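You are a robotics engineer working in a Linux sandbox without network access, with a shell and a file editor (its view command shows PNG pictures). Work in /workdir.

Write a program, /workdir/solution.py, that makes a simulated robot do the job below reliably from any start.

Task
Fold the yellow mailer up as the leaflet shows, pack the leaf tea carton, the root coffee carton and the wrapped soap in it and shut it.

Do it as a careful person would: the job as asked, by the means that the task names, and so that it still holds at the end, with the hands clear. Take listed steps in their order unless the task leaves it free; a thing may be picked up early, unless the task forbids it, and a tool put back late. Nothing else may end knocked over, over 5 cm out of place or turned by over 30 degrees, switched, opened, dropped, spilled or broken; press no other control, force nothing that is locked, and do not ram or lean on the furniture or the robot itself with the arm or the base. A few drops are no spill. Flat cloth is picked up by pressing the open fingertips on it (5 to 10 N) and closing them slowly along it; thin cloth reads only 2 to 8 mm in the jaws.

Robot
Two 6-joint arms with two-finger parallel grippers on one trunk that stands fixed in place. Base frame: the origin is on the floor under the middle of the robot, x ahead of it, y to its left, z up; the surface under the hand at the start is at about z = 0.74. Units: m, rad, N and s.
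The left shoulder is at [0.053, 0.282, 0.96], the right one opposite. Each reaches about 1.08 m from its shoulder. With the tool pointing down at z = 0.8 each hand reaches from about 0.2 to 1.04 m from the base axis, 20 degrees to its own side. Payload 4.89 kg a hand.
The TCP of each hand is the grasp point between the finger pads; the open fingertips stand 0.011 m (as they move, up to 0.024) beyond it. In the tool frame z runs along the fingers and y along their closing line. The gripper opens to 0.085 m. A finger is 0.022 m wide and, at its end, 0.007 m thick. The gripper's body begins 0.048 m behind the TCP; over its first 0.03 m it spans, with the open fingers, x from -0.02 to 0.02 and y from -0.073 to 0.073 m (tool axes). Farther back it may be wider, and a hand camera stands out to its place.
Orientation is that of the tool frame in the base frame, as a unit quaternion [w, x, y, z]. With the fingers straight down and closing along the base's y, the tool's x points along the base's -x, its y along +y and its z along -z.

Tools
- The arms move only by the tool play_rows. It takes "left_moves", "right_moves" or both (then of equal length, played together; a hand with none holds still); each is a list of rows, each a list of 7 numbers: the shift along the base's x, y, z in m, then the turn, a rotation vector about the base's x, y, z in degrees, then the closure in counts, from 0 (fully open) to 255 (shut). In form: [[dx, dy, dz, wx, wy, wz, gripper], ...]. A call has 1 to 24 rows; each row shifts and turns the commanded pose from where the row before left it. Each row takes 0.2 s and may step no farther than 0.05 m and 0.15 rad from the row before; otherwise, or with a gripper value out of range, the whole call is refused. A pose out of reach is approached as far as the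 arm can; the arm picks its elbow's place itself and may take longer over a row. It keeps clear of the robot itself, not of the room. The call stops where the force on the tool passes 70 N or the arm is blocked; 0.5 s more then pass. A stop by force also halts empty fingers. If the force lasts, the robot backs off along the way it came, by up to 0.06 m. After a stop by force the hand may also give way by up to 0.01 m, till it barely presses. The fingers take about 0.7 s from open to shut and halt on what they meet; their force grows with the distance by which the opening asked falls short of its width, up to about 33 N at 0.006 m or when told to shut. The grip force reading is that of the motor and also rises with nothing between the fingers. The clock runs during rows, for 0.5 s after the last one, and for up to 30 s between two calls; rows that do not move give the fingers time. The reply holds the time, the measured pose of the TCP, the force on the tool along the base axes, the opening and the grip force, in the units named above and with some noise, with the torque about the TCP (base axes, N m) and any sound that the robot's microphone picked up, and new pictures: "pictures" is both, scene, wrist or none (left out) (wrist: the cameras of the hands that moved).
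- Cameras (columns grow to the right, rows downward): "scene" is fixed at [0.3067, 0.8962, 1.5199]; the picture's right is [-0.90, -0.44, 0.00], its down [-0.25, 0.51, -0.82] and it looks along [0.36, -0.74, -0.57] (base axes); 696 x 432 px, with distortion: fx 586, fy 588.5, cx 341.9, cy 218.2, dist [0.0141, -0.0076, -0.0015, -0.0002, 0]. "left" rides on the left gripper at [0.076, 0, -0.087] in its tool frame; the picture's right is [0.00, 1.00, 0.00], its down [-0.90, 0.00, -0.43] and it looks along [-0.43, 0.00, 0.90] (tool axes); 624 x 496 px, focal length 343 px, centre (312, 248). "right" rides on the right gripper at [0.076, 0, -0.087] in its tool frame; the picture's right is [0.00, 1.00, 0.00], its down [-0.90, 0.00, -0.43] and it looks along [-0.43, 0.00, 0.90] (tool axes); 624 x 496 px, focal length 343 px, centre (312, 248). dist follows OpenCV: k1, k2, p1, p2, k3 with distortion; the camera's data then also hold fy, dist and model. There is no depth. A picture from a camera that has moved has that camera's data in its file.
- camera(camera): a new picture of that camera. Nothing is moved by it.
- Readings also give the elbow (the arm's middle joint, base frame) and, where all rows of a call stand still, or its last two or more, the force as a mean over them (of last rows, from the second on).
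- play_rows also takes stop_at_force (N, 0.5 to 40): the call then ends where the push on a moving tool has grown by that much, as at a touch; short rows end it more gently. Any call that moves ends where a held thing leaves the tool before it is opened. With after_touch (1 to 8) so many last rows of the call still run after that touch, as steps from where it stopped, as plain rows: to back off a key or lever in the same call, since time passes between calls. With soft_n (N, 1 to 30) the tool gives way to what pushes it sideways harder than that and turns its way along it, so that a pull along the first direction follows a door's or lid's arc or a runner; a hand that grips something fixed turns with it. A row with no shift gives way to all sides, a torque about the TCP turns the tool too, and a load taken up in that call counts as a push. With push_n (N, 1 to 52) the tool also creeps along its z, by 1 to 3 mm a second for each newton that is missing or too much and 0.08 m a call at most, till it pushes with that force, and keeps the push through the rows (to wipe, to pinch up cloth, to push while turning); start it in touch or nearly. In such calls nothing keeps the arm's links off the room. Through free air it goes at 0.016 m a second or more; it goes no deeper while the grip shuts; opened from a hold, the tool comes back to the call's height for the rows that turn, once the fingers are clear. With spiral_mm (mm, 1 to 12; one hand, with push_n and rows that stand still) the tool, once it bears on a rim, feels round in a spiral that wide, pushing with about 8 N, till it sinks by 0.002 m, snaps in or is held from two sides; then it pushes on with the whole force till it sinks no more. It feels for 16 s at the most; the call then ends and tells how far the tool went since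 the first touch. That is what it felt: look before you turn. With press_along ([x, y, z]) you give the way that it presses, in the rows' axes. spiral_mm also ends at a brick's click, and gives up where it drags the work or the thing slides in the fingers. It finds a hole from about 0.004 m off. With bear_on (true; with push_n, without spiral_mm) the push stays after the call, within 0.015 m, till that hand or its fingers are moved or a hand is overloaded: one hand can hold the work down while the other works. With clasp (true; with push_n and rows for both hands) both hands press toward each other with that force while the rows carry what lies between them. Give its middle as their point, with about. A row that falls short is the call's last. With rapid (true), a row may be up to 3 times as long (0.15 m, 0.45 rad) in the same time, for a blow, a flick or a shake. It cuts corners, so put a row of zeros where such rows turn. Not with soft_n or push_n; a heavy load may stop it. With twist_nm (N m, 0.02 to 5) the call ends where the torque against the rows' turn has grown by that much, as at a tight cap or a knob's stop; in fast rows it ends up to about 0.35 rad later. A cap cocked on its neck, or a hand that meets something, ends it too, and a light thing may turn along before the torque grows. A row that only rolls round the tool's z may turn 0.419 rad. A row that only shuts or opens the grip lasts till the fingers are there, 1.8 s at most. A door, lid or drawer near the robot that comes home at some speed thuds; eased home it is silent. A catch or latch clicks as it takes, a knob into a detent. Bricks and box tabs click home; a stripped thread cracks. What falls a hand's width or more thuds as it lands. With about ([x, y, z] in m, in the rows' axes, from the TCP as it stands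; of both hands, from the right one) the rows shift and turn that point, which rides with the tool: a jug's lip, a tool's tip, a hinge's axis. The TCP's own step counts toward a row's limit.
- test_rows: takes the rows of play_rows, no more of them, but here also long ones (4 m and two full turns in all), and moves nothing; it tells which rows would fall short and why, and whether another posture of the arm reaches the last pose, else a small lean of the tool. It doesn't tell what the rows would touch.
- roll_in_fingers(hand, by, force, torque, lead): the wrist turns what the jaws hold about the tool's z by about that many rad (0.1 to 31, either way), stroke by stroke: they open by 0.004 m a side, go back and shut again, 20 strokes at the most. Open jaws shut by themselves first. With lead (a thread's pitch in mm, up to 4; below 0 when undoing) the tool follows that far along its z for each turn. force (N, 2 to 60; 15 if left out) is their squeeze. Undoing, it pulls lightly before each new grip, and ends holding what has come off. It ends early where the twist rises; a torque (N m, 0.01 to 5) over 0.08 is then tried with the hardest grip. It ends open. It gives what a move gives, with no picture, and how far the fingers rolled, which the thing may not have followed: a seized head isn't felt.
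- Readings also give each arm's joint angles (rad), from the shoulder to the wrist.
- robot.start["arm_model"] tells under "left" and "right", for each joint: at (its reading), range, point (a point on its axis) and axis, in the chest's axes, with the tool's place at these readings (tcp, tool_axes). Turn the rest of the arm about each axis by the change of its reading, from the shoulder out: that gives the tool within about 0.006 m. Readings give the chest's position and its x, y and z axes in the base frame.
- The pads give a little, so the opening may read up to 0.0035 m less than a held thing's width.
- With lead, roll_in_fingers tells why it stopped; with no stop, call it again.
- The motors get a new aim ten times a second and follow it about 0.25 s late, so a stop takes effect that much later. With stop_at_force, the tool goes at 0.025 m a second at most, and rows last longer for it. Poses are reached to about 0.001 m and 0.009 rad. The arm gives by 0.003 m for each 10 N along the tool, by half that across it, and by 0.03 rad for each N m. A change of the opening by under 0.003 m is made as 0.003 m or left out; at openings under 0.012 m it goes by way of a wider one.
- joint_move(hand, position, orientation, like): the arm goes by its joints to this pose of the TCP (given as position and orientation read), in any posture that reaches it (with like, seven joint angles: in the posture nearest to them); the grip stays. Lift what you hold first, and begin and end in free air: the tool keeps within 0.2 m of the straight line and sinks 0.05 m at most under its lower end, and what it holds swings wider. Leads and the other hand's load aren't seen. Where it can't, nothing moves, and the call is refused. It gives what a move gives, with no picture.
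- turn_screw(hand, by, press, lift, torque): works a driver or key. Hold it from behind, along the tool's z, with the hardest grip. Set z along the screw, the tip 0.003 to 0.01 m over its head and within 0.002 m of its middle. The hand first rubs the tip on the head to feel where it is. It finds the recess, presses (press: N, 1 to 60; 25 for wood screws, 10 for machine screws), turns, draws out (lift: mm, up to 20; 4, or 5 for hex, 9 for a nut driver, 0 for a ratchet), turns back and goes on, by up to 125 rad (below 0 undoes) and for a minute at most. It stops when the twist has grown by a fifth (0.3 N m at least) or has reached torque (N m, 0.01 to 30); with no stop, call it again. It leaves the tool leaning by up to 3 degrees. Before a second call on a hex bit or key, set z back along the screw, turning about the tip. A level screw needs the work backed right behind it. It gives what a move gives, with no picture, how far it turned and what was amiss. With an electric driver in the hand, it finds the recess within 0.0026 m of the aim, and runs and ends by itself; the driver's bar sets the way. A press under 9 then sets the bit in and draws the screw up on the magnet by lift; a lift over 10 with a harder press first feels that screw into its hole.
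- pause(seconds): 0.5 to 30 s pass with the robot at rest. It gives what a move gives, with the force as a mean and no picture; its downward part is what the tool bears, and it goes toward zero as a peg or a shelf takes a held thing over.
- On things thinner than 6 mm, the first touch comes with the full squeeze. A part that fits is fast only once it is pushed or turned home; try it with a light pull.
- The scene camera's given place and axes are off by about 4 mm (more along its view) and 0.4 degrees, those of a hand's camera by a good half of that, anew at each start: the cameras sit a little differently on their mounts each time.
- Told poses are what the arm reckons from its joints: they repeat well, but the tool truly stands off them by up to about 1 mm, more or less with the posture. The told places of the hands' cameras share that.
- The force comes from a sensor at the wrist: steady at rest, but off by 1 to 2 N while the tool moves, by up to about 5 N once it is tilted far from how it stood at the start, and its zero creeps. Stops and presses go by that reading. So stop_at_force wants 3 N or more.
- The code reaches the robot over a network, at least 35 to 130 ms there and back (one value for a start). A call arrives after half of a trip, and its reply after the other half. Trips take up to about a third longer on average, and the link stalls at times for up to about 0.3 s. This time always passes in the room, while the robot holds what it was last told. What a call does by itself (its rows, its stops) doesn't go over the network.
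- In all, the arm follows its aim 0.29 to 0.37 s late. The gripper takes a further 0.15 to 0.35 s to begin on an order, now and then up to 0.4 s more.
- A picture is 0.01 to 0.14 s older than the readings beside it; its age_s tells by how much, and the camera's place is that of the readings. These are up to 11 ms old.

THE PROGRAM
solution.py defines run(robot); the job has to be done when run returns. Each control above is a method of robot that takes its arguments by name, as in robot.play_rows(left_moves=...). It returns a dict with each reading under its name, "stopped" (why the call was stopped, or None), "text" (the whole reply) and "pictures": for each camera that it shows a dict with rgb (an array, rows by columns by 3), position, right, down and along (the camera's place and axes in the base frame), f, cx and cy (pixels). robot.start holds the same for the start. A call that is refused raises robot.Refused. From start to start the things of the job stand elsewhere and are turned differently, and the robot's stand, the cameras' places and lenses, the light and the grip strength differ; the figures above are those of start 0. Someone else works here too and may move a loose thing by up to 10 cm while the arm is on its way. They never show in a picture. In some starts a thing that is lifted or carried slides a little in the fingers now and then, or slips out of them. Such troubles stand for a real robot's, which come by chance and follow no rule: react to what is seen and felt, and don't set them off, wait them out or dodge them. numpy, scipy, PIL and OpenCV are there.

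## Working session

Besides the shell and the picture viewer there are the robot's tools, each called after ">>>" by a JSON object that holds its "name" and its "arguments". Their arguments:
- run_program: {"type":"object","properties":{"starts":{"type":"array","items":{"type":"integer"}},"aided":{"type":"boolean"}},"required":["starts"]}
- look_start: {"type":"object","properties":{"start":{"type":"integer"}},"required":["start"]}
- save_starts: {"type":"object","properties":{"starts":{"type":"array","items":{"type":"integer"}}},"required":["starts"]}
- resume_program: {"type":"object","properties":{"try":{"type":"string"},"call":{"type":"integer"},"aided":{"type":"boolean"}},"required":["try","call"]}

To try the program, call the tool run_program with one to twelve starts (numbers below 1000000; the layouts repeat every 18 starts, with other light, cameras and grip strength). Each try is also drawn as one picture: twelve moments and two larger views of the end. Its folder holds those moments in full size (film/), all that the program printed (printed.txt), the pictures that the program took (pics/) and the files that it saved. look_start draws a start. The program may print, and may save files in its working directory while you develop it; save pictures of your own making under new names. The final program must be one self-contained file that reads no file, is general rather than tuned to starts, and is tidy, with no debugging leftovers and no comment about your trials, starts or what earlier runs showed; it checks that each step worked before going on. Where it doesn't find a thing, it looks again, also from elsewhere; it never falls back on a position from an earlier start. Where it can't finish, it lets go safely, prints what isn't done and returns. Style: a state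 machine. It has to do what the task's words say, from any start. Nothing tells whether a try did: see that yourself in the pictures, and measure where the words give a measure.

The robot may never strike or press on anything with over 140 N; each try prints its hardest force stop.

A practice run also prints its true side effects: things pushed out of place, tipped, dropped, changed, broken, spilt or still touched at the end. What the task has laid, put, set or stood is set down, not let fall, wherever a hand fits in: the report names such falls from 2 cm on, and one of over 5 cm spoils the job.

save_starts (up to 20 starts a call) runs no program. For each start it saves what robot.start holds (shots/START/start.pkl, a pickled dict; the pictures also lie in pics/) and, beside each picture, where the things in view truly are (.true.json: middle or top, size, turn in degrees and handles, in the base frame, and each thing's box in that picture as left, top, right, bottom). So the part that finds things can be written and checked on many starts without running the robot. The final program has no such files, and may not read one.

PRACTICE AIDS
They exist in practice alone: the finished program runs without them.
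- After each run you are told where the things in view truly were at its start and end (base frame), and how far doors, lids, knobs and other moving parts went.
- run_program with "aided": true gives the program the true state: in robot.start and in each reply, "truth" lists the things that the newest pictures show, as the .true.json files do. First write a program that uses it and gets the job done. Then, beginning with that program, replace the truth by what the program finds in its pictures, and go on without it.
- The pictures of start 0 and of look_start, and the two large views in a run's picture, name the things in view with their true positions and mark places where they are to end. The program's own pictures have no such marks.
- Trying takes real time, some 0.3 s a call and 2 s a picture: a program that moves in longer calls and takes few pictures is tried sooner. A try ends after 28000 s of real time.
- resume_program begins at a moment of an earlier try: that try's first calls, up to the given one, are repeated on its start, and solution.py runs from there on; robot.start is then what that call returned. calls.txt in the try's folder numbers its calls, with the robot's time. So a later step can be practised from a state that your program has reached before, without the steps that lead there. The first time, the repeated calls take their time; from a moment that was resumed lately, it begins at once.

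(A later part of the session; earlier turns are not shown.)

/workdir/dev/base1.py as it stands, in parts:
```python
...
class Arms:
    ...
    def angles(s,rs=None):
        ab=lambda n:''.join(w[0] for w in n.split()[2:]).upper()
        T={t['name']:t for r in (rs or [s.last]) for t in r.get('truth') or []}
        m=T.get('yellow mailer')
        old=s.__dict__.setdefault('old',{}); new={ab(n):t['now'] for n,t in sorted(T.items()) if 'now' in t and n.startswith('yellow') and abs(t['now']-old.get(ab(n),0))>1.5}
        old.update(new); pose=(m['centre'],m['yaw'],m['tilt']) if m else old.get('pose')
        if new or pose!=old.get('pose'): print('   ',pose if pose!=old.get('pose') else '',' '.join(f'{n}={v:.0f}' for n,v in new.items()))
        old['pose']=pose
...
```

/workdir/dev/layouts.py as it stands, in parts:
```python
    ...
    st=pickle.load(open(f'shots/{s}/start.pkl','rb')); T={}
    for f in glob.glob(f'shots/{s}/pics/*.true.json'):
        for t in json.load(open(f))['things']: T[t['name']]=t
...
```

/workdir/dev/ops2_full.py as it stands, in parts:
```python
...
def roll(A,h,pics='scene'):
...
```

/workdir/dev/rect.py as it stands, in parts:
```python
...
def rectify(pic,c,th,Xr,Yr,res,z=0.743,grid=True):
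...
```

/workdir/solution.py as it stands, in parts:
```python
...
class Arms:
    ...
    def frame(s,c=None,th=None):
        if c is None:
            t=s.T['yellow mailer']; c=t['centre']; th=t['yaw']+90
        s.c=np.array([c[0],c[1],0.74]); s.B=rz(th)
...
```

View /workdir/tmp/a.png

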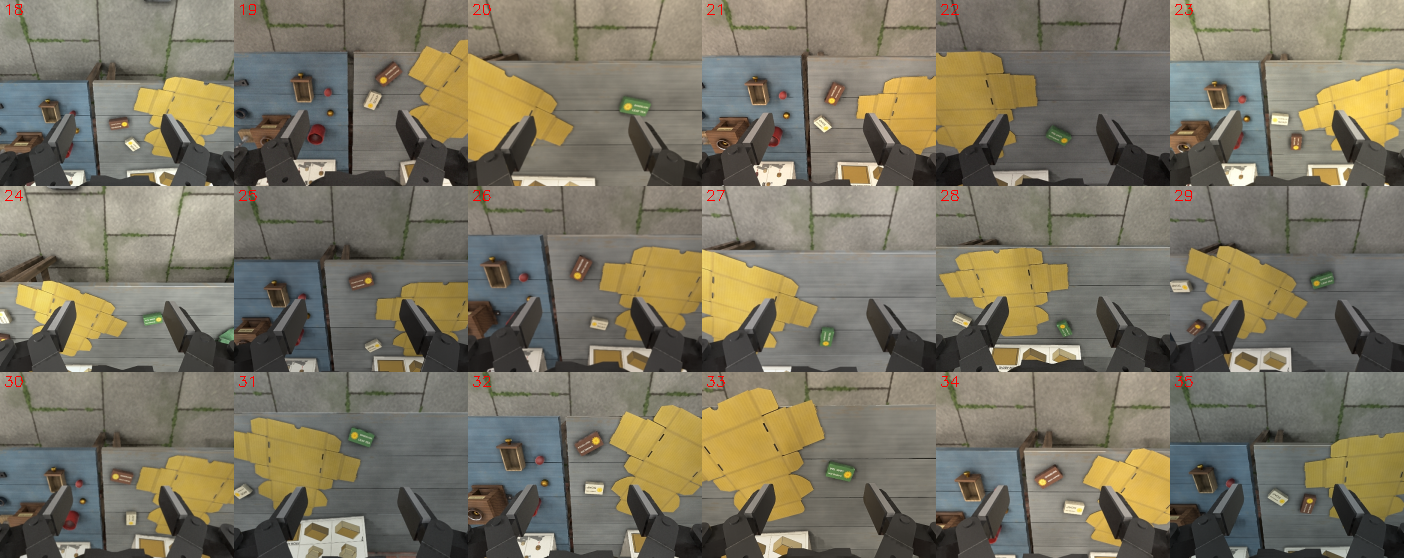

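```bash
cd /workdir && mkdir -p src && cat > src/a_model.py <<'EOF'
"""Fold the yellow mailer, pack tea, coffee and soap in it and shut it.

Lengths are in mm and angles in degrees. The table frame is the base frame raised to the table top.
The mailer's frame lies under the middle of its base, with x toward the lid and y to the left.
"""
import re
from dataclasses import dataclass
from functools import cached_property
from typing import NamedTuple

import cv2
import numpy as np
from scipy import ndimage
from scipy.spatial.transform import Rotation

TABLE_TOP = np.array([0.0, 0.0, 740.0])
HANDS = ("left", "right")
CAMERAS = ("scene", "left", "right")
SIDE = {"left": 1, "right": -1}
OTHER = {"left": "right", "right": "left"}


class StepFailed(Exception):
    """A step did not have the effect that it should have."""


# ---------------------------------------------------------------- geometry

def vec(*values):
    return np.array(values, float)


def sin(angle):
    return np.sin(np.radians(angle))


def cos(angle):
    return np.cos(np.radians(angle))


def wrap(angle, period=360):
    return (angle + period / 2) % period - period / 2


def turn(x=0.0, y=0.0, z=0.0):
    """Rotation matrix of a rotation vector."""
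    return cv2.Rodrigues(np.radians(vec(x, y, z)))[0]


def placed(points, place):
    """Points of a thing's own frame in the table frame; place is its (x, y, yaw)."""
    return points @ turn(z=place[2]).T + vec(place[0], place[1], 0)


def seen_from(points, place):
    """Points of the table frame in the frame of a thing at place."""
    return (points - vec(place[0], place[1], 0)) @ turn(z=place[2])


def outline(corners, spacing=5.0):
    """Evenly spaced points round a polygon."""
    corners = np.array(corners, float)
    return np.vstack([np.linspace(a, b, int(np.linalg.norm(b - a) / spacing) + 1, endpoint=False)
                      for a, b in zip(corners, np.roll(corners, -1, axis=0))])


# ---------------------------------------------------------------- the things

CARD = 3.0          # thickness of the card
HALF_DEPTH = 54.0   # base middle to the creases of the front and back wall
HALF_WIDTH = 98.3   # base middle to the creases of the side walls
HEIGHT = 62.5       # table to the lid's crease, once the back wall stands
LID = 104.0         # lid's crease to the flap's crease
LID_HALF = 87.3     # lid's middle to the wings' creases


class Panel(NamedTuple):
    parent: str
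    crease: np.ndarray   # a point on the crease, on the flat blank
    axis: np.ndarray     # positive angles about it fold the panel up
    points: np.ndarray   # outline on the flat blank


def cut_blank():
    """The panels of the blank, parents first."""
    panels = {}

    def add(name, parent, crease, corners):
        points = outline([(x, y, CARD / 2) for x, y in corners])
        panels[name] = Panel(parent, vec(*crease, CARD / 2), np.sign(vec(crease[1], -crease[0], 0)), points)

    def both_halves(corners):
        return corners + [(x, -y) for x, y in reversed(corners)]

    add("base", "", (0, 0), both_halves([(-54, 98.3), (54, 98.3)]))
    add("front wall", "base", (-54, 0), both_halves([(-54, 95), (-114.5, 95), (-114.5, 11), (-105, 6)]))
    add("back wall", "base", (54, 0), both_halves([(54, 95), (115, 95)]))
    add("lid", "back wall", (115, 0), both_halves([(115, 87.3), (219, 87.3)]))
    add("flap", "lid", (219, 0), both_halves([(219, 83), (255, 83), (269, 77), (275, 63)]))
    for hand, s in SIDE.items():
        def sided(corners, end=1):
            return [(end * x, s * y) for x, y in corners]

        ear = [(57, 95), (57, 145), (97, 145), (110, 119), (112, 95)]
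        add(f"{hand} front ear", "front wall", (0, s * 95), sided(ear, -1))
        add(f"{hand} back ear", "back wall", (0, s * 95), sided(ear))
        add(f"{hand} wing", "lid", (0, s * 87.3),
            sided([(118, 87.3), (124, 110), (140, 130), (164, 139), (196, 139), (213, 87.3)]))
        add(f"{hand} outer wall", "base", (0, s * 98.3), sided([(-55, 98.3), (-55, 159.7), (55, 159.7), (55, 98.3)]))
        add(f"{hand} wall top", f"{hand} outer wall", (0, s * 159.7),
            sided([(-49, 159.7), (-49, 165.8), (49, 165.8), (49, 159.7)]))
        add(f"{hand} inner wall", f"{hand} wall top", (0, s * 165.8),
            sided([(-49, 165.8), (-49, 226), (49, 226), (49, 165.8)]))
    return panels


PANELS = cut_blank()


def mailer_faces(place, folds):
    """Outlines of all panels in the table frame; folds maps panel names to crease angles."""
    frames = {"": (turn(z=place[2]), vec(place[0], place[1], 0))}
    faces = []
    for name, panel in PANELS.items():
        axes, origin = frames[panel.parent]
        fold = turn(*panel.axis * folds.get(name, 0))
        axes, origin = frames[name] = axes @ fold, origin + axes @ (panel.crease - fold @ panel.crease)
        faces.append(panel.points @ axes.T + origin)
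    return faces
EOF
cat > tmp/t.py <<'EOF'
import sys,json,glob,pickle; sys.path.insert(0,'dev')
exec(open('src/a_model.py').read())
from rect import *
ims=[]
for s,h in ((28,'left'),(33,'left'),(31,'left')):
    st=pickle.load(open(f'shots/{s}/start.pkl','rb')); T={t['name']:t for t in json.load(open(f'shots/{s}/pics/000_{h}.true.json'))['things']}; m=T['yellow mailer']
    im=rectify(st['pictures'][h],m['centre'],np.radians(m['yaw']+90),(-.125,.285),(-.01,.24),0.0005,grid=False)
    for f in mailer_faces((0,0,0),{}):
        for p in f: cv2.circle(im,(int((240-p[1])*2),int((285-p[0])*2)),1,(0,0,255),-1)
    ims.append(im)
cv2.imwrite('tmp/a.png',np.hstack(ims))
EOF
python3 tmp/t.py; ls runs/002*/ runs/002*/pics | head -40
```

```text
runs/002_start0/:
calls.txt
film
film.png
low.pkl
pics
printed.txt
solution.py
top1.pkl
top2.pkl
top3.pkl
top4.pkl

runs/002_start0/pics:
000_left.json
000_left.png
000_right.json
000_right.png
000_scene.json
000_scene.png
001_left.json
001_left.png
001_right.json
001_right.png
001_scene.json
001_scene.png
002_right.json
002_right.png
003_right.json
003_right.png
004_right.json
004_right.png
005_right.json
005_right.png
007_right.json
007_right.png
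007_scene.json
007_scene.png
```

View /workdir/tmp/a.png

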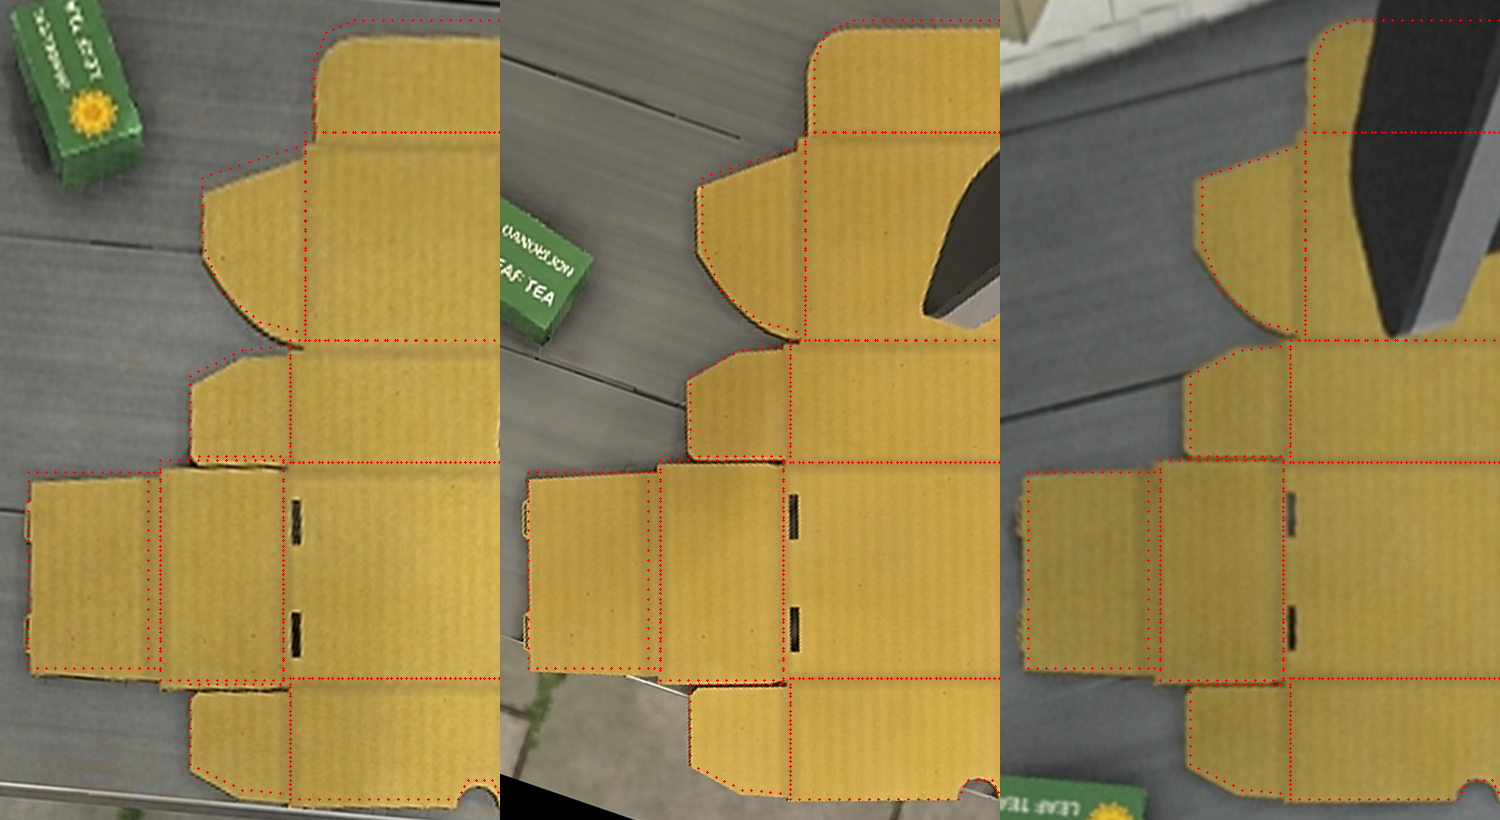

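```bash
cd /workdir && cat > src/c_hands.py <<'EOF'


# ---------------------------------------------------------------- moving

DOWN = np.diag([-1.0, 1.0, -1.0])
PAD_HALF = 11.0     # half the width of a finger
PAD_END = 4.7       # thickness of a finger at its very end


def leaning(forward):
    """Fingers down, jaws across the mailer, the hand leaning back toward the robot."""
    return turn(y=-forward) @ DOWN


def splayed(s, outward, forward):
    """Like leaning, with the hand also leaning out to side s."""
    return turn(y=-forward) @ turn(x=-s * outward) @ DOWN


def sideways(s, dip):
    """Fingers pointing in from side s and dipping below level, jaws along the mailer's x."""
    return turn(x=-s * (90 - dip)) @ turn(z=90 * s) @ DOWN


def tip_reach(width):
    """How far the fingertips stand beyond the TCP at this opening."""
    return 10.8 + 0.945 * (np.sqrt(57 ** 2 - (width / 2 - 5.2) ** 2) - 43.1)


class Pose(NamedTuple):
    tip: np.ndarray     # midway between the ends of the fingers
    axes: np.ndarray
    width: float

    @property
    def tcp(self):
        return self.tip - self.axes[:, 2] * tip_reach(self.width)

    def shifted(self, x=0.0, y=0.0, z=0.0):
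        return self._replace(tip=self.tip + vec(x, y, z))

    def opened(self, width):
        return self._replace(width=width)

    def placed(self, place):
        return Pose(placed(self.tip, place), turn(z=place[2]) @ self.axes, self.width)

    def seen_from(self, place):
        return Pose(seen_from(self.tip, place), turn(z=-place[2]) @ self.axes, self.width)

    def turn_to(self, goal):
        return Rotation.from_matrix(goal.axes @ self.axes.T).as_rotvec(degrees=True)

    def toward(self, goal, part):
        return Pose(self.tip + part * (goal.tip - self.tip), turn(*part * self.turn_to(goal)) @ self.axes,
                    self.width + part * (goal.width - self.width))

    def row_to(self, goal):
        closure = int(np.clip(round(255 * (1 - goal.width / 85.3)), 0, 255))
        return ((goal.tcp - self.tcp) / 1000).tolist() + self.turn_to(goal).tolist() + [closure]


class Hands:
    """Moves the fingertips along paths of poses. Paths are given in the frame of the place `frame`."""

    ROWS_A_CALL = 24

    def __init__(self, robot):
        self.robot = robot
        self.reply = robot.start
        self.frame = vec(0, 0, 0)
        self.aim = {hand: self._measured(hand) for hand in HANDS}
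        self.clicks = 0

    def width(self, hand):
        return 1000 * self.reply[f"{hand}_width"]

    def force(self, hand):
        return np.array(self.reply[f"{hand}_force"]) @ turn(z=self.frame[2])

    def pose(self, hand):
        """Where the hand was last sent."""
        return self.aim[hand].seen_from(self.frame)

    def tip(self, hand):
        """Where the fingertips are."""
        return self._measured(hand).seen_from(self.frame).tip

    def pause(self, seconds):
        self._note(self.robot.pause(seconds=seconds))

    def reaches(self, hand, *path):
        poses = [self.aim[hand]] + [pose.placed(self.frame) for pose in path]
        rows = [a.row_to(b) for a, b in zip(poses, poses[1:])]
        return self.robot.test_rows(**{f"{hand}_moves": rows})

    def move(self, hand, *path, **options):
        return self.move_both({hand: path}, **options)

    def move_both(self, paths, step=45.0, swing=8.0, touch=None):
        """Follow the paths, at most step mm and swing degrees a row.

        With touch, the move ends where the push on the tool grows by that many N; tells whether it did.
        """
        legs = max(len(path) for path in paths.values())
        goals = [{**self.aim, **{hand: path[min(leg, len(path) - 1)].placed(self.frame)
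                                 for hand, path in paths.items()}} for leg in range(legs)]
        moving, options = list(paths), {"stop_at_force": touch} if touch else {}
        todo = self._divide(goals, step, swing)
        while todo:
            batch = todo[:self.ROWS_A_CALL]
            rows = {f"{hand}_moves": [a[hand].row_to(b[hand]) for a, b in zip([self.aim] + batch, batch)]
                    for hand in moving}
            self._note(self.robot.play_rows(**rows, **options))
            stopped, text = self.reply["stopped"], self.reply["text"]
            if not stopped and "out of reach" not in text:
                self.aim, todo = batch[-1], todo[len(batch):]
                continue
            self.aim = {hand: self._measured(hand) for hand in HANDS}
            if "left the tool" in text:
                row = re.search(r"stopped in row (\d+)", text)
                moving, todo = HANDS, self._divide(todo[(int(row[1]) if row else len(batch)) - 1:], step, swing)
            elif touch and stopped and "blocked" not in text:
                return True
            else:
                raise StepFailed(f"the arm could not finish its move ({stopped or 'out of reach'})")
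        return False

    def _divide(self, goals, step, swing):
        """The aims of both hands after each row on the way through the goals."""
        aims = []
        for here, there in zip([self.aim] + goals, goals):
            count = 1
            for hand in HANDS:
                a, b = here[hand], there[hand]
                way, angle = np.linalg.norm(b.tip - a.tip), np.linalg.norm(a.turn_to(b))
                tcp_way = way + 0.45 * angle + 0.4 * abs(b.width - a.width)
                count = max(count, int(np.ceil(max(way / step, angle / swing, tcp_way / 48) - 1e-6)))
            aims += [{hand: here[hand].toward(there[hand], (i + 1) / count) for hand in HANDS} for i in range(count)]
        return aims

    def _measured(self, hand):
        axes = Rotation.from_quat(np.roll(self.reply[f"{hand}_orientation"], -1)).as_matrix()
        tcp = 1000 * np.array(self.reply[f"{hand}_position"]) - TABLE_TOP
        width = self.width(hand) if self.width(hand) > 4 else 0.0
        return Pose(tcp + axes[:, 2] * tip_reach(width), axes, width)

    def _note(self, reply):
        self.reply = reply
        self.clicks += sum(line.count("click") for line in reply["text"].splitlines() if line.startswith("heard"))
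EOF
cat > dev/x.py <<'EOF'

import pickle
def run(robot):
    H=Hands(robot); T={t['name']:t for t in robot.start['truth']}; m=T['yellow mailer']
    H.frame=vec(m['centre'][0]*1000,m['centre'][1]*1000,0); D={'start':robot.start,'views':[]}
    def look():
        for h in HANDS:
            r=robot.camera(camera=h); D['views'].append((h,r['pictures'][h],r['truth']))
    H.move_both({h:[Pose(vec(-20,s*210,330),DOWN,85)] for h,s in SIDE.items()}); look()
    H.move_both({h:[Pose(vec(-10+40*s*np.sign(H.frame[1]),s*170,300),turn(z=-90*s)@DOWN,85)] for h,s in SIDE.items()}); look()
    H.move_both({h:[Pose(vec(30,s*230,200),sideways(s,50),85)] for h,s in SIDE.items()} if 0 else {h:[Pose(vec(0,s*210,280),DOWN,85),Pose(vec(30,s*230,200),sideways(s,30),85)] for h,s in SIDE.items()}); look()
    y=H.frame[1]; H.frame=vec(0,0,0)
    h='left' if m['yaw']+90<0 else 'right'; s=SIDE[h]
    p=Pose(vec(545,y+s*190,-8),DOWN,0)
    H.move(h,p.shifted(z=150),p); H.move(h,p.shifted(x=130),step=6,touch=4)
    D['edge']=H.tip(h)[0]+11; print('EDGE',D['edge'].round(1),H.force(h).round(1),H.reply['stopped'])
    H.move(h,H.pose(h).shifted(x=-20),H.pose(h).shifted(x=-20,z=150))
    pickle.dump(D,open('survey.pkl','wb'))
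    cross='right' if y>0 else 'left'; s=SIDE[cross]
    for nm,P in (('far',Pose(vec(1100,y,20),DOWN,0)),('near',Pose(vec(D['edge']+62-135,y+s*55,-30),leaning(60),0)),('near0',Pose(vec(D['edge']+62-135,y,35),leaning(60),85)),('body',Pose(vec(400,0,35),leaning(60),85))):
        r=H.reaches(cross,Pose(vec(650,y+s*100,100),leaning(45),0),P); print(nm,{k:v for k,v in r.items() if k not in('truth','pictures')})
EOF
cat src/a_model.py src/c_hands.py dev/x.py > solution.py
```

```text
(no output)
```

>>> {"name": "run_program", "arguments": {"starts": [18,19,20], "aided": true}}

```text
start 18: the program ran to its end; ended at 21 s after 17 calls; force stops 0; side effects: none; picture: runs/032_start18/film.png
truly, at the start (base frame, m): yellow mailer middle [0.706, -0.006, 0.741], turned -101.0 degrees; leaf tea carton middle [0.751, 0.276, 0.75], turned 70.0 degrees; yellow mailer inside top [0.71, -0.007, 0.743], turned -101.0 degrees; root coffee carton middle [0.77, -0.294, 0.75], turned -79.0 degrees; wrapped soap middle [0.885, -0.233, 0.749], turned 38.0 degrees; yellow mailer left inner wall middle [0.745, 0.186, 0.741], turned to 0.0 degrees (shut 90.0, open 0.0); yellow mailer left wall top middle [0.738, 0.153, 0.741], turned to 0.0 degrees (shut 90.0, open 0.0); yellow mailer left front ear middle [0.648, 0.127, 0.741], turned to -0.0 degrees (shut 90.0, open 0.0); yellow mailer left outer wall middle [0.732, 0.12, 0.741], turned to -0.0 degrees (shut 90.0, open 0.0); yellow mailer left back ear middle [0.811, 0.094, 0.741], turned to 0.0 degrees (shut 90.0, open 0.0); yellow mailer front wall middle [0.624, 0.01, 0.741], turned to -0.0 degrees (shut 90.0, open 0.0); yellow mailer right inner wall middle [0.667, -0.198, 0.741], turned to 0.0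 degrees (shut 90.0, open 0.0); yellow mailer left lid wing middle [0.892, 0.068, 0.741], turned to 0.0 degrees (shut 90.0, open 0.0); yellow mailer right wall top middle [0.674, -0.166, 0.741], turned to 0.0 degrees (shut 90.0, open 0.0); yellow mailer right front ear middle [0.601, -0.106, 0.741], turned to -0.0 degrees (shut 90.0, open 0.0); yellow mailer back wall middle [0.789, -0.023, 0.741], turned to -0.0 degrees (shut 90.0, open 0.0)
truly, at the end (base frame, m): yellow mailer middle [0.706, -0.006, 0.741], turned -101.0 degrees; leaf tea carton middle [0.751, 0.276, 0.75], turned 70.0 degrees; yellow mailer inside top [0.71, -0.007, 0.743], turned -101.0 degrees; root coffee carton middle [0.77, -0.294, 0.75], turned -79.0 degrees; wrapped soap middle [0.885, -0.233, 0.749], turned 38.0 degrees; yellow mailer left front ear middle [0.648, 0.127, 0.741], turned to -0.0 degrees (shut 90.0, open 0.0); yellow mailer right inner wall middle [0.667, -0.198, 0.741], turned to 0.0 degrees (shut 90.0, open 0.0); yellow mailer right wall top middle [0.674, -0.166, 0.741], turned to 0.0 degrees (shut 90.0, open 0.0); yellow mailer right back ear middle [0.764, -0.139, 0.741], turned to 0.0 degrees (shut 90.0, open 0.0); yellow mailer right outer wall middle [0.681, -0.133, 0.741], turned to -0.0 degrees (shut 90.0, open 0.0); yellow mailer left wall top middle [0.738, 0.153, 0.741], turned to 0.0 degrees (shut 90.0, open 0.0); yellow mailer left outer wall middle [0.732, 0.12, 0.741], turned to -0.0 degrees (shut 90.0, open 0.0); yellow mailer left inner wall middle [0.745, 0.186, 0.741], turned to 0.0 degrees (shut 90.0, open 0.0); yellow mailer front wall middle [0.624, 0.01, 0.741], turned to -0.0 degrees (shut 90.0, open 0.0); yellow mailer right lid wing middle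 [0.849, -0.147, 0.741], turned to 0.0 degrees (shut 90.0, open 0.0); yellow mailer right front ear middle [0.601, -0.106, 0.741], turned to -0.0 degrees (shut 90.0, open 0.0)
truly, parts that move: yellow mailer left inner wall turns from 90 (shut) to 0 (open) degrees: 0 at the start, 0 to 0 on the way, 0 at the end; yellow mailer left wall top turns from 90 (shut) to 0 (open) degrees: 0 at the start, 0 to 0 on the way, 0 at the end; yellow mailer left front ear turns from 90 (shut) to 0 (open) degrees: -0 at the start, -0 to -0 on the way, -0 at the end; yellow mailer left outer wall turns from 90 (shut) to 0 (open) degrees: -0 at the start, -0 to -0 on the way, -0 at the end; yellow mailer left back ear turns from 90 (shut) to 0 (open) degrees: 0 at the start, 0 to 0 on the way, 0 at the end; yellow mailer front wall turns from 90 (shut) to 0 (open) degrees: -0 at the start, -0 to -0 on the way, -0 at the end; yellow mailer right inner wall turns from 90 (shut) to 0 (open) degrees: 0 at the start, 0 to 0 on the way, 0 at the end; yellow mailer left lid wing turns from 90 (shut) to 0 (open) degrees: 0 at the start, 0 to 0 on the way, 0 at the end
EDGE 597.0 [-1.3 -0.3 -0.1] stopped in row 9 (left hand): the force on the tool changed by as much as was asked; the commanded pose now lies on the row's line, as far along as the tool got
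far {'stopped': None, 'text': 'left hand would fall short: row 2 (row 2: joint 3 at its end (1 is at the shoulder); short by 0.153 m and 0.262 rad; no clear posture reaches the last pose from here)', 'left hand would fall short': 'row 2 (row 2: joint 3 at its end (1 is at the shoulder); short by 0.153 m and 0.262 rad; no clear posture reaches the last pose from here)'}
near {'stopped': None, 'text': 'every row is in reach', 'every row is in reach': ''}
near0 {'stopped': None, 'text': 'every row is in reach', 'every row is in reach': ''}
body {'stopped': None, 'text': "left hand would fall short: row 2 (row 2: the arm would meet the robot's body; short by 0.052 m and 0.035 rad; no clear posture reaches the last pose from here; it does with the tool turned by [-0.087, 0.192, -0.157] rad about the base axes)", 'left hand would fall short': "row 2 (row 2: the arm would meet the robot's body; short by 0.052 m and 0.035 rad; no clear posture reaches the last pose from here; it does with the tool turned by [-0.087, 0.192, -0.157] rad about the base axes)"}

start 19: the program ran to its end; ended at 24 s after 17 calls; force stops 0; side effects: none; picture: runs/032_start19/film.png
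truly, at the start (base frame, m): yellow mailer middle [0.756, 0.014, 0.741], turned -112.0 degrees; leaf tea carton middle [0.734, 0.343, 0.75], turned -10.0 degrees; yellow mailer inside top [0.76, 0.013, 0.743], turned -112.0 degrees; root coffee carton middle [0.711, -0.279, 0.75], turned 135.0 degrees; wrapped soap middle [0.805, -0.323, 0.749], turned 159.0 degrees; yellow mailer left front ear middle [0.725, 0.156, 0.741], turned to -0.0 degrees (shut 90.0, open 0.0); yellow mailer front wall middle [0.678, 0.046, 0.741], turned to 0.0 degrees (shut 90.0, open 0.0); yellow mailer left outer wall middle [0.805, 0.134, 0.741], turned to -0.0 degrees (shut 90.0, open 0.0); yellow mailer left wall top middle [0.818, 0.165, 0.741], turned to 0.0 degrees (shut 90.0, open 0.0); yellow mailer left inner wall middle [0.831, 0.196, 0.741], turned to 0.0 degrees (shut 90.0, open 0.0); crank knob middle [0.772, -0.475, 0.754], turned -90.0 degrees; yellow mailer right front ear middle [0.634, -0.064, 0.741], turned to -0.0 degrees (shut 90.0, open 0.0); mill drawer middle [0.753, -0.555, 0.758], turned -90.0 degrees; yellow mailer left back ear middle [0.878, 0.092, 0.741], turned to 0.0 degrees (shut 90.0, open 0.0); yellow mailer back wall middle [0.834, -0.018, 0.741], turned to -0.0 degrees (shut 90.0, open 0.0); knurled nut middle [0.862, -0.475, 0.748], turned -90.0 degrees
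truly, at the end (base frame, m): yellow mailer middle [0.756, 0.014, 0.741], turned -112.0 degrees; leaf tea carton middle [0.734, 0.343, 0.75], turned -10.0 degrees; yellow mailer inside top [0.76, 0.013, 0.743], turned -112.0 degrees; root coffee carton middle [0.711, -0.279, 0.75], turned 135.0 degrees; wrapped soap middle [0.805, -0.323, 0.749], turned 159.0 degrees; yellow mailer left front ear middle [0.725, 0.156, 0.741], turned to -0.0 degrees (shut 90.0, open 0.0); yellow mailer right back ear middle [0.788, -0.127, 0.741], turned to 0.0 degrees (shut 90.0, open 0.0); yellow mailer right lid wing middle [0.869, -0.151, 0.741], turned to 0.0 degrees (shut 90.0, open 0.0); yellow mailer right inner wall middle [0.681, -0.167, 0.741], turned to 0.0 degrees (shut 90.0, open 0.0); yellow mailer front wall middle [0.678, 0.046, 0.741], turned to 0.0 degrees (shut 90.0, open 0.0); yellow mailer right wall top middle [0.694, -0.136, 0.741], turned to 0.0 degrees (shut 90.0, open 0.0); yellow mailer right outer wall middle [0.707, -0.105, 0.741], turned to -0.0 degrees (shut 90.0, open 0.0); yellow mailer left outer wall middle [0.805, 0.134, 0.741], turned to -0.0 degrees (shut 90.0, open 0.0); yellow mailer left wall top middle [0.818, 0.165, 0.741], turned to 0.0 degrees (shut 90.0, open 0.0); yellow mailer left inner wall middle [0.831, 0.196, 0.741], turned to 0.0 degrees (shut 90.0, open 0.0); yellow mailer back wall middle [0.834, -0.018, 0.741], turned to -0.0 degrees (shut 90.0, open 0.0)
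truly, parts that move: yellow mailer left front ear turns from 90 (shut) to 0 (open) degrees: -0 at the start, -0 to -0 on the way, -0 at the end; yellow mailer front wall turns from 90 (shut) to 0 (open) degrees: 0 at the start, 0 to 0 on the way, 0 at the end; yellow mailer left outer wall turns from 90 (shut) to 0 (open) degrees: -0 at the start, -0 to -0 on the way, -0 at the end; yellow mailer left wall top turns from 90 (shut) to 0 (open) degrees: 0 at the start, 0 to 0 on the way, 0 at the end; yellow mailer left inner wall turns from 90 (shut) to 0 (open) degrees: 0 at the start, 0 to 0 on the way, 0 at the end; yellow mailer right front ear turns from 90 (shut) to 0 (open) degrees: -0 at the start, -0 to -0 on the way, -0 at the end; yellow mailer left back ear turns from 90 (shut) to 0 (open) degrees: 0 at the start, 0 to 0 on the way, 0 at the end; yellow mailer back wall turns from 90 (shut) to 0 (open) degrees: -0 at the start, -0 to -0 on the way, -0 at the end
EDGE 647.9 [-0.1 -0.6 -0.2] stopped in row 17 (left hand): the force on the tool changed by as much as was asked; the commanded pose now lies on the row's line, as far along as the tool got
far {'stopped': None, 'text': 'right hand would fall short: row 2 (row 2: joint 3 at its end (1 is at the shoulder); short by 0.155 m and 0.262 rad; no clear posture reaches the last pose from here)', 'right hand would fall short': 'row 2 (row 2: joint 3 at its end (1 is at the shoulder); short by 0.155 m and 0.262 rad; no clear posture reaches the last pose from here)'}
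near {'stopped': None, 'text': 'every row is in reach', 'every row is in reach': ''}
near0 {'stopped': None, 'text': 'every row is in reach', 'every row is in reach': ''}
body {'stopped': None, 'text': "right hand would fall short: row 2 (row 2: the arm would meet the robot's body; short by 0.053 m and 0.035 rad; no clear posture reaches the last pose from here; it does with the tool turned by [-0.14, 0.0, -0.227] rad about the base axes)", 'right hand would fall short': "row 2 (row 2: the arm would meet the robot's body; short by 0.053 m and 0.035 rad; no clear posture reaches the last pose from here; it does with the tool turned by [-0.14, 0.0, -0.227] rad about the base axes)"}

start 20: the program ran to its end; ended at 23 s after 17 calls; force stops 0; side effects: none; picture: runs/032_start20/film.png
truly, at the start (base frame, m): yellow mailer middle [0.771, 0.112, 0.741], turned -121.0 degrees; leaf tea carton middle [0.767, 0.505, 0.75], turned 77.0 degrees; yellow mailer inside top [0.774, 0.11, 0.743], turned -121.0 degrees; root coffee carton middle [0.908, -0.17, 0.75], turned 47.0 degrees; wrapped soap middle [1.003, -0.162, 0.749], turned 113.0 degrees; yellow mailer left front ear middle [0.761, 0.256, 0.741], turned to -0.0 degrees (shut 90.0, open 0.0); yellow mailer front wall middle [0.699, 0.155, 0.741], turned to 0.0 degrees (shut 90.0, open 0.0); yellow mailer left wall top middle [0.855, 0.252, 0.741], turned to 0.0 degrees (shut 90.0, open 0.0); yellow mailer left outer wall middle [0.837, 0.222, 0.741], turned to -0.0 degrees (shut 90.0, open 0.0); yellow mailer left inner wall middle [0.872, 0.28, 0.741], turned to 0.0 degrees (shut 90.0, open 0.0); yellow mailer right inner wall middle [0.67, -0.056, 0.741], turned to 0.0 degrees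 (shut 90.0, open 0.0); crank knob middle [0.772, -0.325, 0.754], turned -90.0 degrees; yellow mailer right wall top middle [0.687, -0.028, 0.741], turned to 0.0 degrees (shut 90.0, open 0.0); yellow mailer right outer wall middle [0.704, 0.001, 0.741], turned to -0.0 degrees (shut 90.0, open 0.0); yellow mailer right back ear middle [0.781, -0.033, 0.741], turned to 0.0 degrees (shut 90.0, open 0.0); mill drawer middle [0.753, -0.405, 0.758], turned -90.0 degrees
truly, at the end (base frame, m): yellow mailer middle [0.771, 0.112, 0.741], turned -121.0 degrees; leaf tea carton middle [0.767, 0.505, 0.75], turned 77.0 degrees; yellow mailer inside top [0.774, 0.11, 0.743], turned -121.0 degrees; root coffee carton middle [0.908, -0.17, 0.75], turned 47.0 degrees; wrapped soap middle [1.003, -0.162, 0.749], turned 113.0 degrees; yellow mailer right lid wing middle [0.858, -0.068, 0.741], turned to 0.0 degrees (shut 90.0, open 0.0); yellow mailer left front ear middle [0.761, 0.256, 0.741], turned to -0.0 degrees (shut 90.0, open 0.0); yellow mailer right back ear middle [0.781, -0.033, 0.741], turned to 0.0 degrees (shut 90.0, open 0.0); yellow mailer front wall middle [0.699, 0.155, 0.741], turned to 0.0 degrees (shut 90.0, open 0.0); yellow mailer right inner wall middle [0.67, -0.056, 0.741], turned to 0.0 degrees (shut 90.0, open 0.0); yellow mailer right wall top middle [0.687, -0.028, 0.741], turned to 0.0 degrees (shut 90.0, open 0.0); yellow mailer right outer wall middle [0.704, 0.001, 0.741], turned to -0.0 degrees (shut 90.0, open 0.0); crank knob middle [0.772, -0.325, 0.754], turned -90.0 degrees; yellow mailer lid middle [0.914, 0.026, 0.741], turned to -0.0 degrees (shut 90.0, open 0.0); yellow mailer back wall middle [0.843, 0.068, 0.741], turned to -0.0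 degrees (shut 90.0, open 0.0); knurled nut middle [0.862, -0.325, 0.748], turned -90.0 degrees
truly, parts that move: yellow mailer left front ear turns from 90 (shut) to 0 (open) degrees: -0 at the start, -0 to -0 on the way, -0 at the end; yellow mailer front wall turns from 90 (shut) to 0 (open) degrees: 0 at the start, 0 to 0 on the way, 0 at the end; yellow mailer left wall top turns from 90 (shut) to 0 (open) degrees: 0 at the start, 0 to 0 on the way, 0 at the end; yellow mailer left outer wall turns from 90 (shut) to 0 (open) degrees: -0 at the start, -0 to -0 on the way, -0 at the end; yellow mailer left inner wall turns from 90 (shut) to 0 (open) degrees: 0 at the start, 0 to 0 on the way, 0 at the end; yellow mailer right inner wall turns from 90 (shut) to 0 (open) degrees: 0 at the start, 0 to 0 on the way, 0 at the end; yellow mailer right wall top turns from 90 (shut) to 0 (open) degrees: 0 at the start, 0 to 0 on the way, 0 at the end; yellow mailer right outer wall turns from 90 (shut) to 0 (open) degrees: -0 at the start, -0 to -0 on the way, -0 at the end
EDGE 647.1 [-2.1  0.8  0.2] stopped in row 18 (left hand): the force on the tool changed by as much as was asked; the commanded pose now lies on the row's line, as far along as the tool got
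far {'stopped': None, 'text': 'right hand would fall short: row 2 (row 2: joint 3 at its end (1 is at the shoulder); short by 0.193 m and 0.314 rad; no clear posture reaches the last pose from here)', 'right hand would fall short': 'row 2 (row 2: joint 3 at its end (1 is at the shoulder); short by 0.193 m and 0.314 rad; no clear posture reaches the last pose from here)'}
near {'stopped': None, 'text': 'every row is in reach', 'every row is in reach': ''}
near0 {'stopped': None, 'text': 'every row is in reach', 'every row is in reach': ''}
body {'stopped': None, 'text': "right hand would fall short: row 2 (row 2: the arm would meet the robot's body; short by 0.049 m and 0.035 rad; no clear posture reaches the last pose from here; it does with the tool turned by [-0.122, 0.0, -0.227] rad about the base axes)", 'right hand would fall short': "row 2 (row 2: the arm would meet the robot's body; short by 0.049 m and 0.035 rad; no clear posture reaches the last pose from here; it does with the tool turned by [-0.122, 0.0, -0.227] rad about the base axes)"}
```

```bash
cd /workdir
cat > src/b_vision.py <<'EOF'


# ---------------------------------------------------------------- seeing

class View:
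    """A picture and the camera that took it."""

    def __init__(self, camera, picture, mount):
        self.camera = camera
        self.picture = picture
        self.mount = mount      # the camera's shift and turn on its mount, in its own axes
        self.rgb = np.asarray(picture["rgb"], np.float32)

    def project(self, points, mount=None):
        """Pixels of table-frame points."""
        picture, mount = self.picture, self.mount if mount is None else mount
        axes = np.array([picture["right"], picture["down"], picture["along"]])
        position = 1000 * np.array(picture["position"]) - TABLE_TOP
        local = ((points - position) @ axes.T - mount[:3]) @ turn(*mount[3:])
        x, y = (np.clip(local[..., i] / np.maximum(local[..., 2], 1), -20, 20) for i in (0, 1))
        k1, k2, p1, p2, k3 = picture.get("dist", np.zeros(5))
        r2 = np.minimum(x * x + y * y, 1.5)
        radial = 1 + r2 * (k1 + r2 * (k2 + r2 * k3))
        x, y = (x * radial + 2 * p1 * x * y + p2 * (r2 + 2 * x * x),
                y * radial + 2 * p2 * x * y + p1 * (r2 + 2 * y * y))
        return np.stack([picture["f"] * x + picture["cx"], picture.get("fy", picture["f"]) * y + picture["cy"]], -1)

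    def sample(self, image, points, outside=np.nan):
        """Values of an image of this view at a 2-D array of table-frame points."""
        pixels = self.project(points).astype(np.float32)
        return cv2.remap(image.astype(np.float32), pixels, None, cv2.INTER_LINEAR, borderValue=(outside,) * 3)

    def cover(self, faces):
        """Mask of the pixels that the faces cover."""
        mask = np.zeros(self.rgb.shape[:2], np.uint8)
        for face in faces:
            cv2.fillPoly(mask, [np.round(16 * self.project(face)).astype(np.int32)], 1, shift=4)
        return mask

    def on_silhouette(self, faces):
        """Which of the faces' points lie on their silhouette and in the picture."""
        cover = cv2.morphologyEx(self.cover(faces), cv2.MORPH_CLOSE, np.ones((7, 7), np.uint8))
        core = cv2.erode(cover, np.ones((5, 5), np.uint8))
        return self.sample(core, np.vstack(faces)[None], outside=1)[0] < 0.5

    @cached_property
    def yellow(self):
        r, g, b = cv2.split(cv2.GaussianBlur(self.rgb, (0, 0), 0.7))
        return (np.minimum(r, g) - b > 0.29 * np.maximum(r, g) + 2) & (g < 1.08 * r)


def edge_distance(mask):
    """Signed distance in pixels from the mask's edge, positive outside."""
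    inside, outside = (cv2.distanceTransform(m.astype(np.uint8), cv2.DIST_L2, 5) for m in (mask, ~mask))
    return cv2.GaussianBlur(np.where(mask, 0.5 - inside, outside - 0.5), (0, 0), 1.0)


def grid(xs, ys, z):
    return np.stack(np.meshgrid(xs, ys, [z], indexing="ij"), -1)[:, :, 0]


class Fit(NamedTuple):
    values: np.ndarray
    doubt: np.ndarray   # standard deviation of each value
    share: float        # part of the silhouette that lies on edges of the masks


def fit_silhouette(views, masks, faces_of, start, spread, mount_of=lambda view, values: None):
    """Adjust values, from start, till the silhouette of faces_of(values) lies on the edges of the masks.

    Hidden parts of the silhouette are outliers and drop out as the tolerance narrows. The masks may be
    a little fat or thin; that is fitted too.
    """
    fields = [edge_distance(mask) for mask in masks]
    start, spread = np.append(start, 0.0), np.append(spread, 0.3)
    values = start.copy()

    def misses(trial, chosen):
        points = np.vstack(faces_of(trial[:-1]))
        return trial[-1] + np.concatenate([
            ndimage.map_coordinates(field, view.project(points[keep], mount_of(view, trial)).T[::-1],
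                                    order=1, mode="nearest")
            for view, field, keep in zip(views, fields, chosen)])

    for tolerance in (16, 12, 8, 6, 4, 3, 2.5, 2.5):
        faces = faces_of(values[:-1])
        chosen = [view.on_silhouette(faces) for view in views]
        for _ in range(2):
            miss = misses(values, chosen)
            slopes = np.array([misses(values + nudge, chosen) - miss for nudge in 0.1 * np.eye(len(values))]) / 0.1
            weighted = slopes * np.maximum(1 - (miss / tolerance) ** 2, 0) ** 2 * (2.5 / tolerance) ** 2
            covariance = np.linalg.inv(weighted @ slopes.T + np.diag(spread ** -2))
            values = values - covariance @ (weighted @ miss + (values - start) / spread ** 2)
    share = np.sum(np.abs(miss) < 2) / max(len(miss), 1)
    return Fit(values[:-1], np.sqrt(np.diag(covariance))[:-1], share)


def search_mailer(views, folds, xs, ys, yaws):
    """The place on this lattice at which most of the mailer is seen as yellow."""
    faces = mailer_faces(vec(0, 0, 0), folds)
    points = np.vstack([face.mean(0) + 0.85 * (face[::8] - face.mean(0)) for face in faces])
    spots = grid(xs, ys, 0).reshape(-1, 1, 3)
    scores = np.array([sum(view.sample(view.yellow, spots + points @ turn(z=yaw).T, 0).mean(1) for view in views)
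                       for yaw in yaws])
    best_yaw, best_spot = np.unravel_index(scores.argmax(), scores.shape)
    return vec(*spots[best_spot, 0, :2], yaws[best_yaw])


def fit_mailer(views, place, folds, loose=()):
    """Fit the mailer's place, followed by the angles of the loose creases."""
    def faces_of(values):
        return mailer_faces(values[:3], {**folds, **dict(zip(loose, values[3:]))})

    return fit_silhouette(views, [view.yellow for view in views], faces_of,
                          [*place, *(folds.get(name, 0) for name in loose)], [30, 30, 15] + [15] * len(loose))


def calibrate(views, place):
    """Fit the flat blank's place, followed by how each camera sits on its mount."""
    def mount_of(view, values):
        return values[3:-1].reshape(-1, 6)[CAMERAS.index(view.camera)]

    return fit_silhouette(views, [view.yellow for view in views], lambda values: mailer_faces(values, {}),
                          [*place] + [0] * 6 * len(CAMERAS), [30, 30, 15] + [3, 3, 5, 0.3, 0.3, 0.3] * len(CAMERAS),
                          mount_of)
EOF
cat > tmp/t.py <<'EOF'
import sys,json,glob,pickle,time
exec(open('src/a_model.py').read()+open('src/b_vision.py').read())
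np.set_printoptions(precision=2,suppress=True,linewidth=200)
def truth(T):
    m=[t for t in T if t['name']=='yellow mailer'][0]; return vec(m['centre'][0]*1000,m['centre'][1]*1000,m['yaw']+90)
E=[]
for s in range(36):
    st=pickle.load(open(f'shots/{s}/start.pkl','rb')); T=sum([json.load(open(f))['things'] for f in glob.glob(f'shots/{s}/pics/*.true.json')],[])
    V=[View(c,st['pictures'][c],np.zeros(6)) for c in CAMERAS]; t=time.time()
    p=search_mailer(V,{},np.arange(500,1100,12),np.arange(-500,500,12),np.arange(-180,180,6)); t1=time.time()
    f=fit_mailer(V,p,{}); E.append(np.r_[p-truth(T),f.values-truth(T),f.share,t1-t,time.time()-t1])
E=np.array(E); print(abs(E).max(0),E.min(0),E.std(0))
for s in (18,19,20):
    D=pickle.load(open(f'runs/032_start{s}/survey.pkl','rb')); st=D['start']; tr=truth(st['truth'])
    V=[View(c,st['pictures'][c],np.zeros(6)) for c in CAMERAS]+[View(h,p,np.zeros(6)) for h,p,_ in D['views']]
    for n in (5,7,9):
        t=time.time(); f=calibrate(V[:n],tr+[3,-3,1]); print(s,n,f.values[:3]-tr,f.values[3:],f.doubt[:3],round(f.share,2),round(time.time()-t,1))
ims=[]
for v in V:
    v.mount=f.values[3:].reshape(3,6)[CAMERAS.index(v.camera)]
    im=v.rgb[:,:,::-1].astype(np.uint8).copy(); F=mailer_faces(f.values,{}); k=v.on_silhouette(F)
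    for p in v.project(np.vstack(F)[k]): cv2.circle(im,(int(round(p[0])),int(round(p[1]))),1,(0,0,255),-1)
    ims.append(cv2.resize(im,(460,366),interpolation=cv2.INTER_AREA))
cv2.imwrite('tmp/a.png',np.vstack([np.hstack(ims[3::2]),np.hstack(ims[4::2])]))
EOF
python3 tmp/t.py
```

```text
[10.   12.    3.    4.43  5.17  0.78  0.81  8.94  0.09] [ -6.   -12.    -3.    -4.34  -5.17  -0.78   0.48   6.42   0.07] [4.32 4.82 1.55 2.1  2.05 0.35 0.09 0.58 0.  ]
18 5 [-0.07 -0.   -0.48] [ 3.07  1.01 -5.04  0.03  0.46 -0.36  2.79  2.13 -1.82  0.04 -0.04  0.19 -1.29 -3.01 -5.64 -0.16  0.24  0.06] [1.57 1.51 0.06] 0.86 0.3
18 7 [-1.26 -1.11 -0.34] [ 2.72  1.88 -3.89  0.03  0.41 -0.49  0.72 -0.06 -2.1   0.01  0.06  0.03 -1.13 -3.66 -5.75 -0.18  0.16 -0.11] [0.11 0.1  0.03] 0.87 0.4
18 9 [-1.27 -1.49 -0.38] [ 2.52  2.22 -4.45  0.03  0.42 -0.45  0.68  0.58 -2.15  0.02  0.01  0.12 -2.32 -2.32 -5.76 -0.02  0.25 -0.08] [0.05 0.06 0.02] 0.88 0.5
19 5 [-1.36 -1.52 -0.43] [ 2.63 -1.55  3.41  0.08 -0.14 -0.06  0.23  0.03  2.29  0.27 -0.05 -0.32 -1.93 -2.09 -3.8  -0.53 -0.07  0.09] [1.7  1.54 0.05] 0.84 0.3
19 7 [-0.06 -0.1  -0.37] [ 1.21 -1.74  4.33  0.04 -0.16 -0.08  0.42  0.21  2.68  0.19  0.08 -0.39 -0.92 -0.39 -1.94 -0.47  0.06  0.04] [0.11 0.1  0.03] 0.85 0.4
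19 9 [ 0.36  0.13 -0.33] [ 1.69 -1.59  3.09  0.05 -0.22 -0.11  0.86  0.67  2.84  0.18  0.07 -0.39 -1.41  1.1  -2.25 -0.38  0.1   0.04] [0.05 0.06 0.02] 0.86 0.5
20 5 [-1.49 -1.47  0.08] [ 0.31 -1.12 -2.31 -0.04  0.23 -0.42 -0.29 -0.8   3.57  0.15  0.31 -0.01 -1.85 -4.26  3.87 -0.54 -0.14 -0.02] [1.73 1.45 0.06] 0.8 0.3
20 7 [-0.14  0.75  0.09] [-0.88 -0.98 -4.07 -0.1   0.21 -0.41  1.24 -0.96  3.89 -0.    0.39 -0.05 -0.07 -2.5   4.8  -0.47 -0.08 -0.  ] [0.12 0.1  0.03] 0.82 0.4
20 9 [-0.16  1.04  0.16] [-0.73 -0.54 -5.07 -0.09  0.2  -0.47  1.45 -1.02  4.18  0.01  0.34 -0.08 -0.92 -0.81  4.92 -0.34  0.02 -0.07] [0.06 0.06 0.02] 0.84 0.5
```

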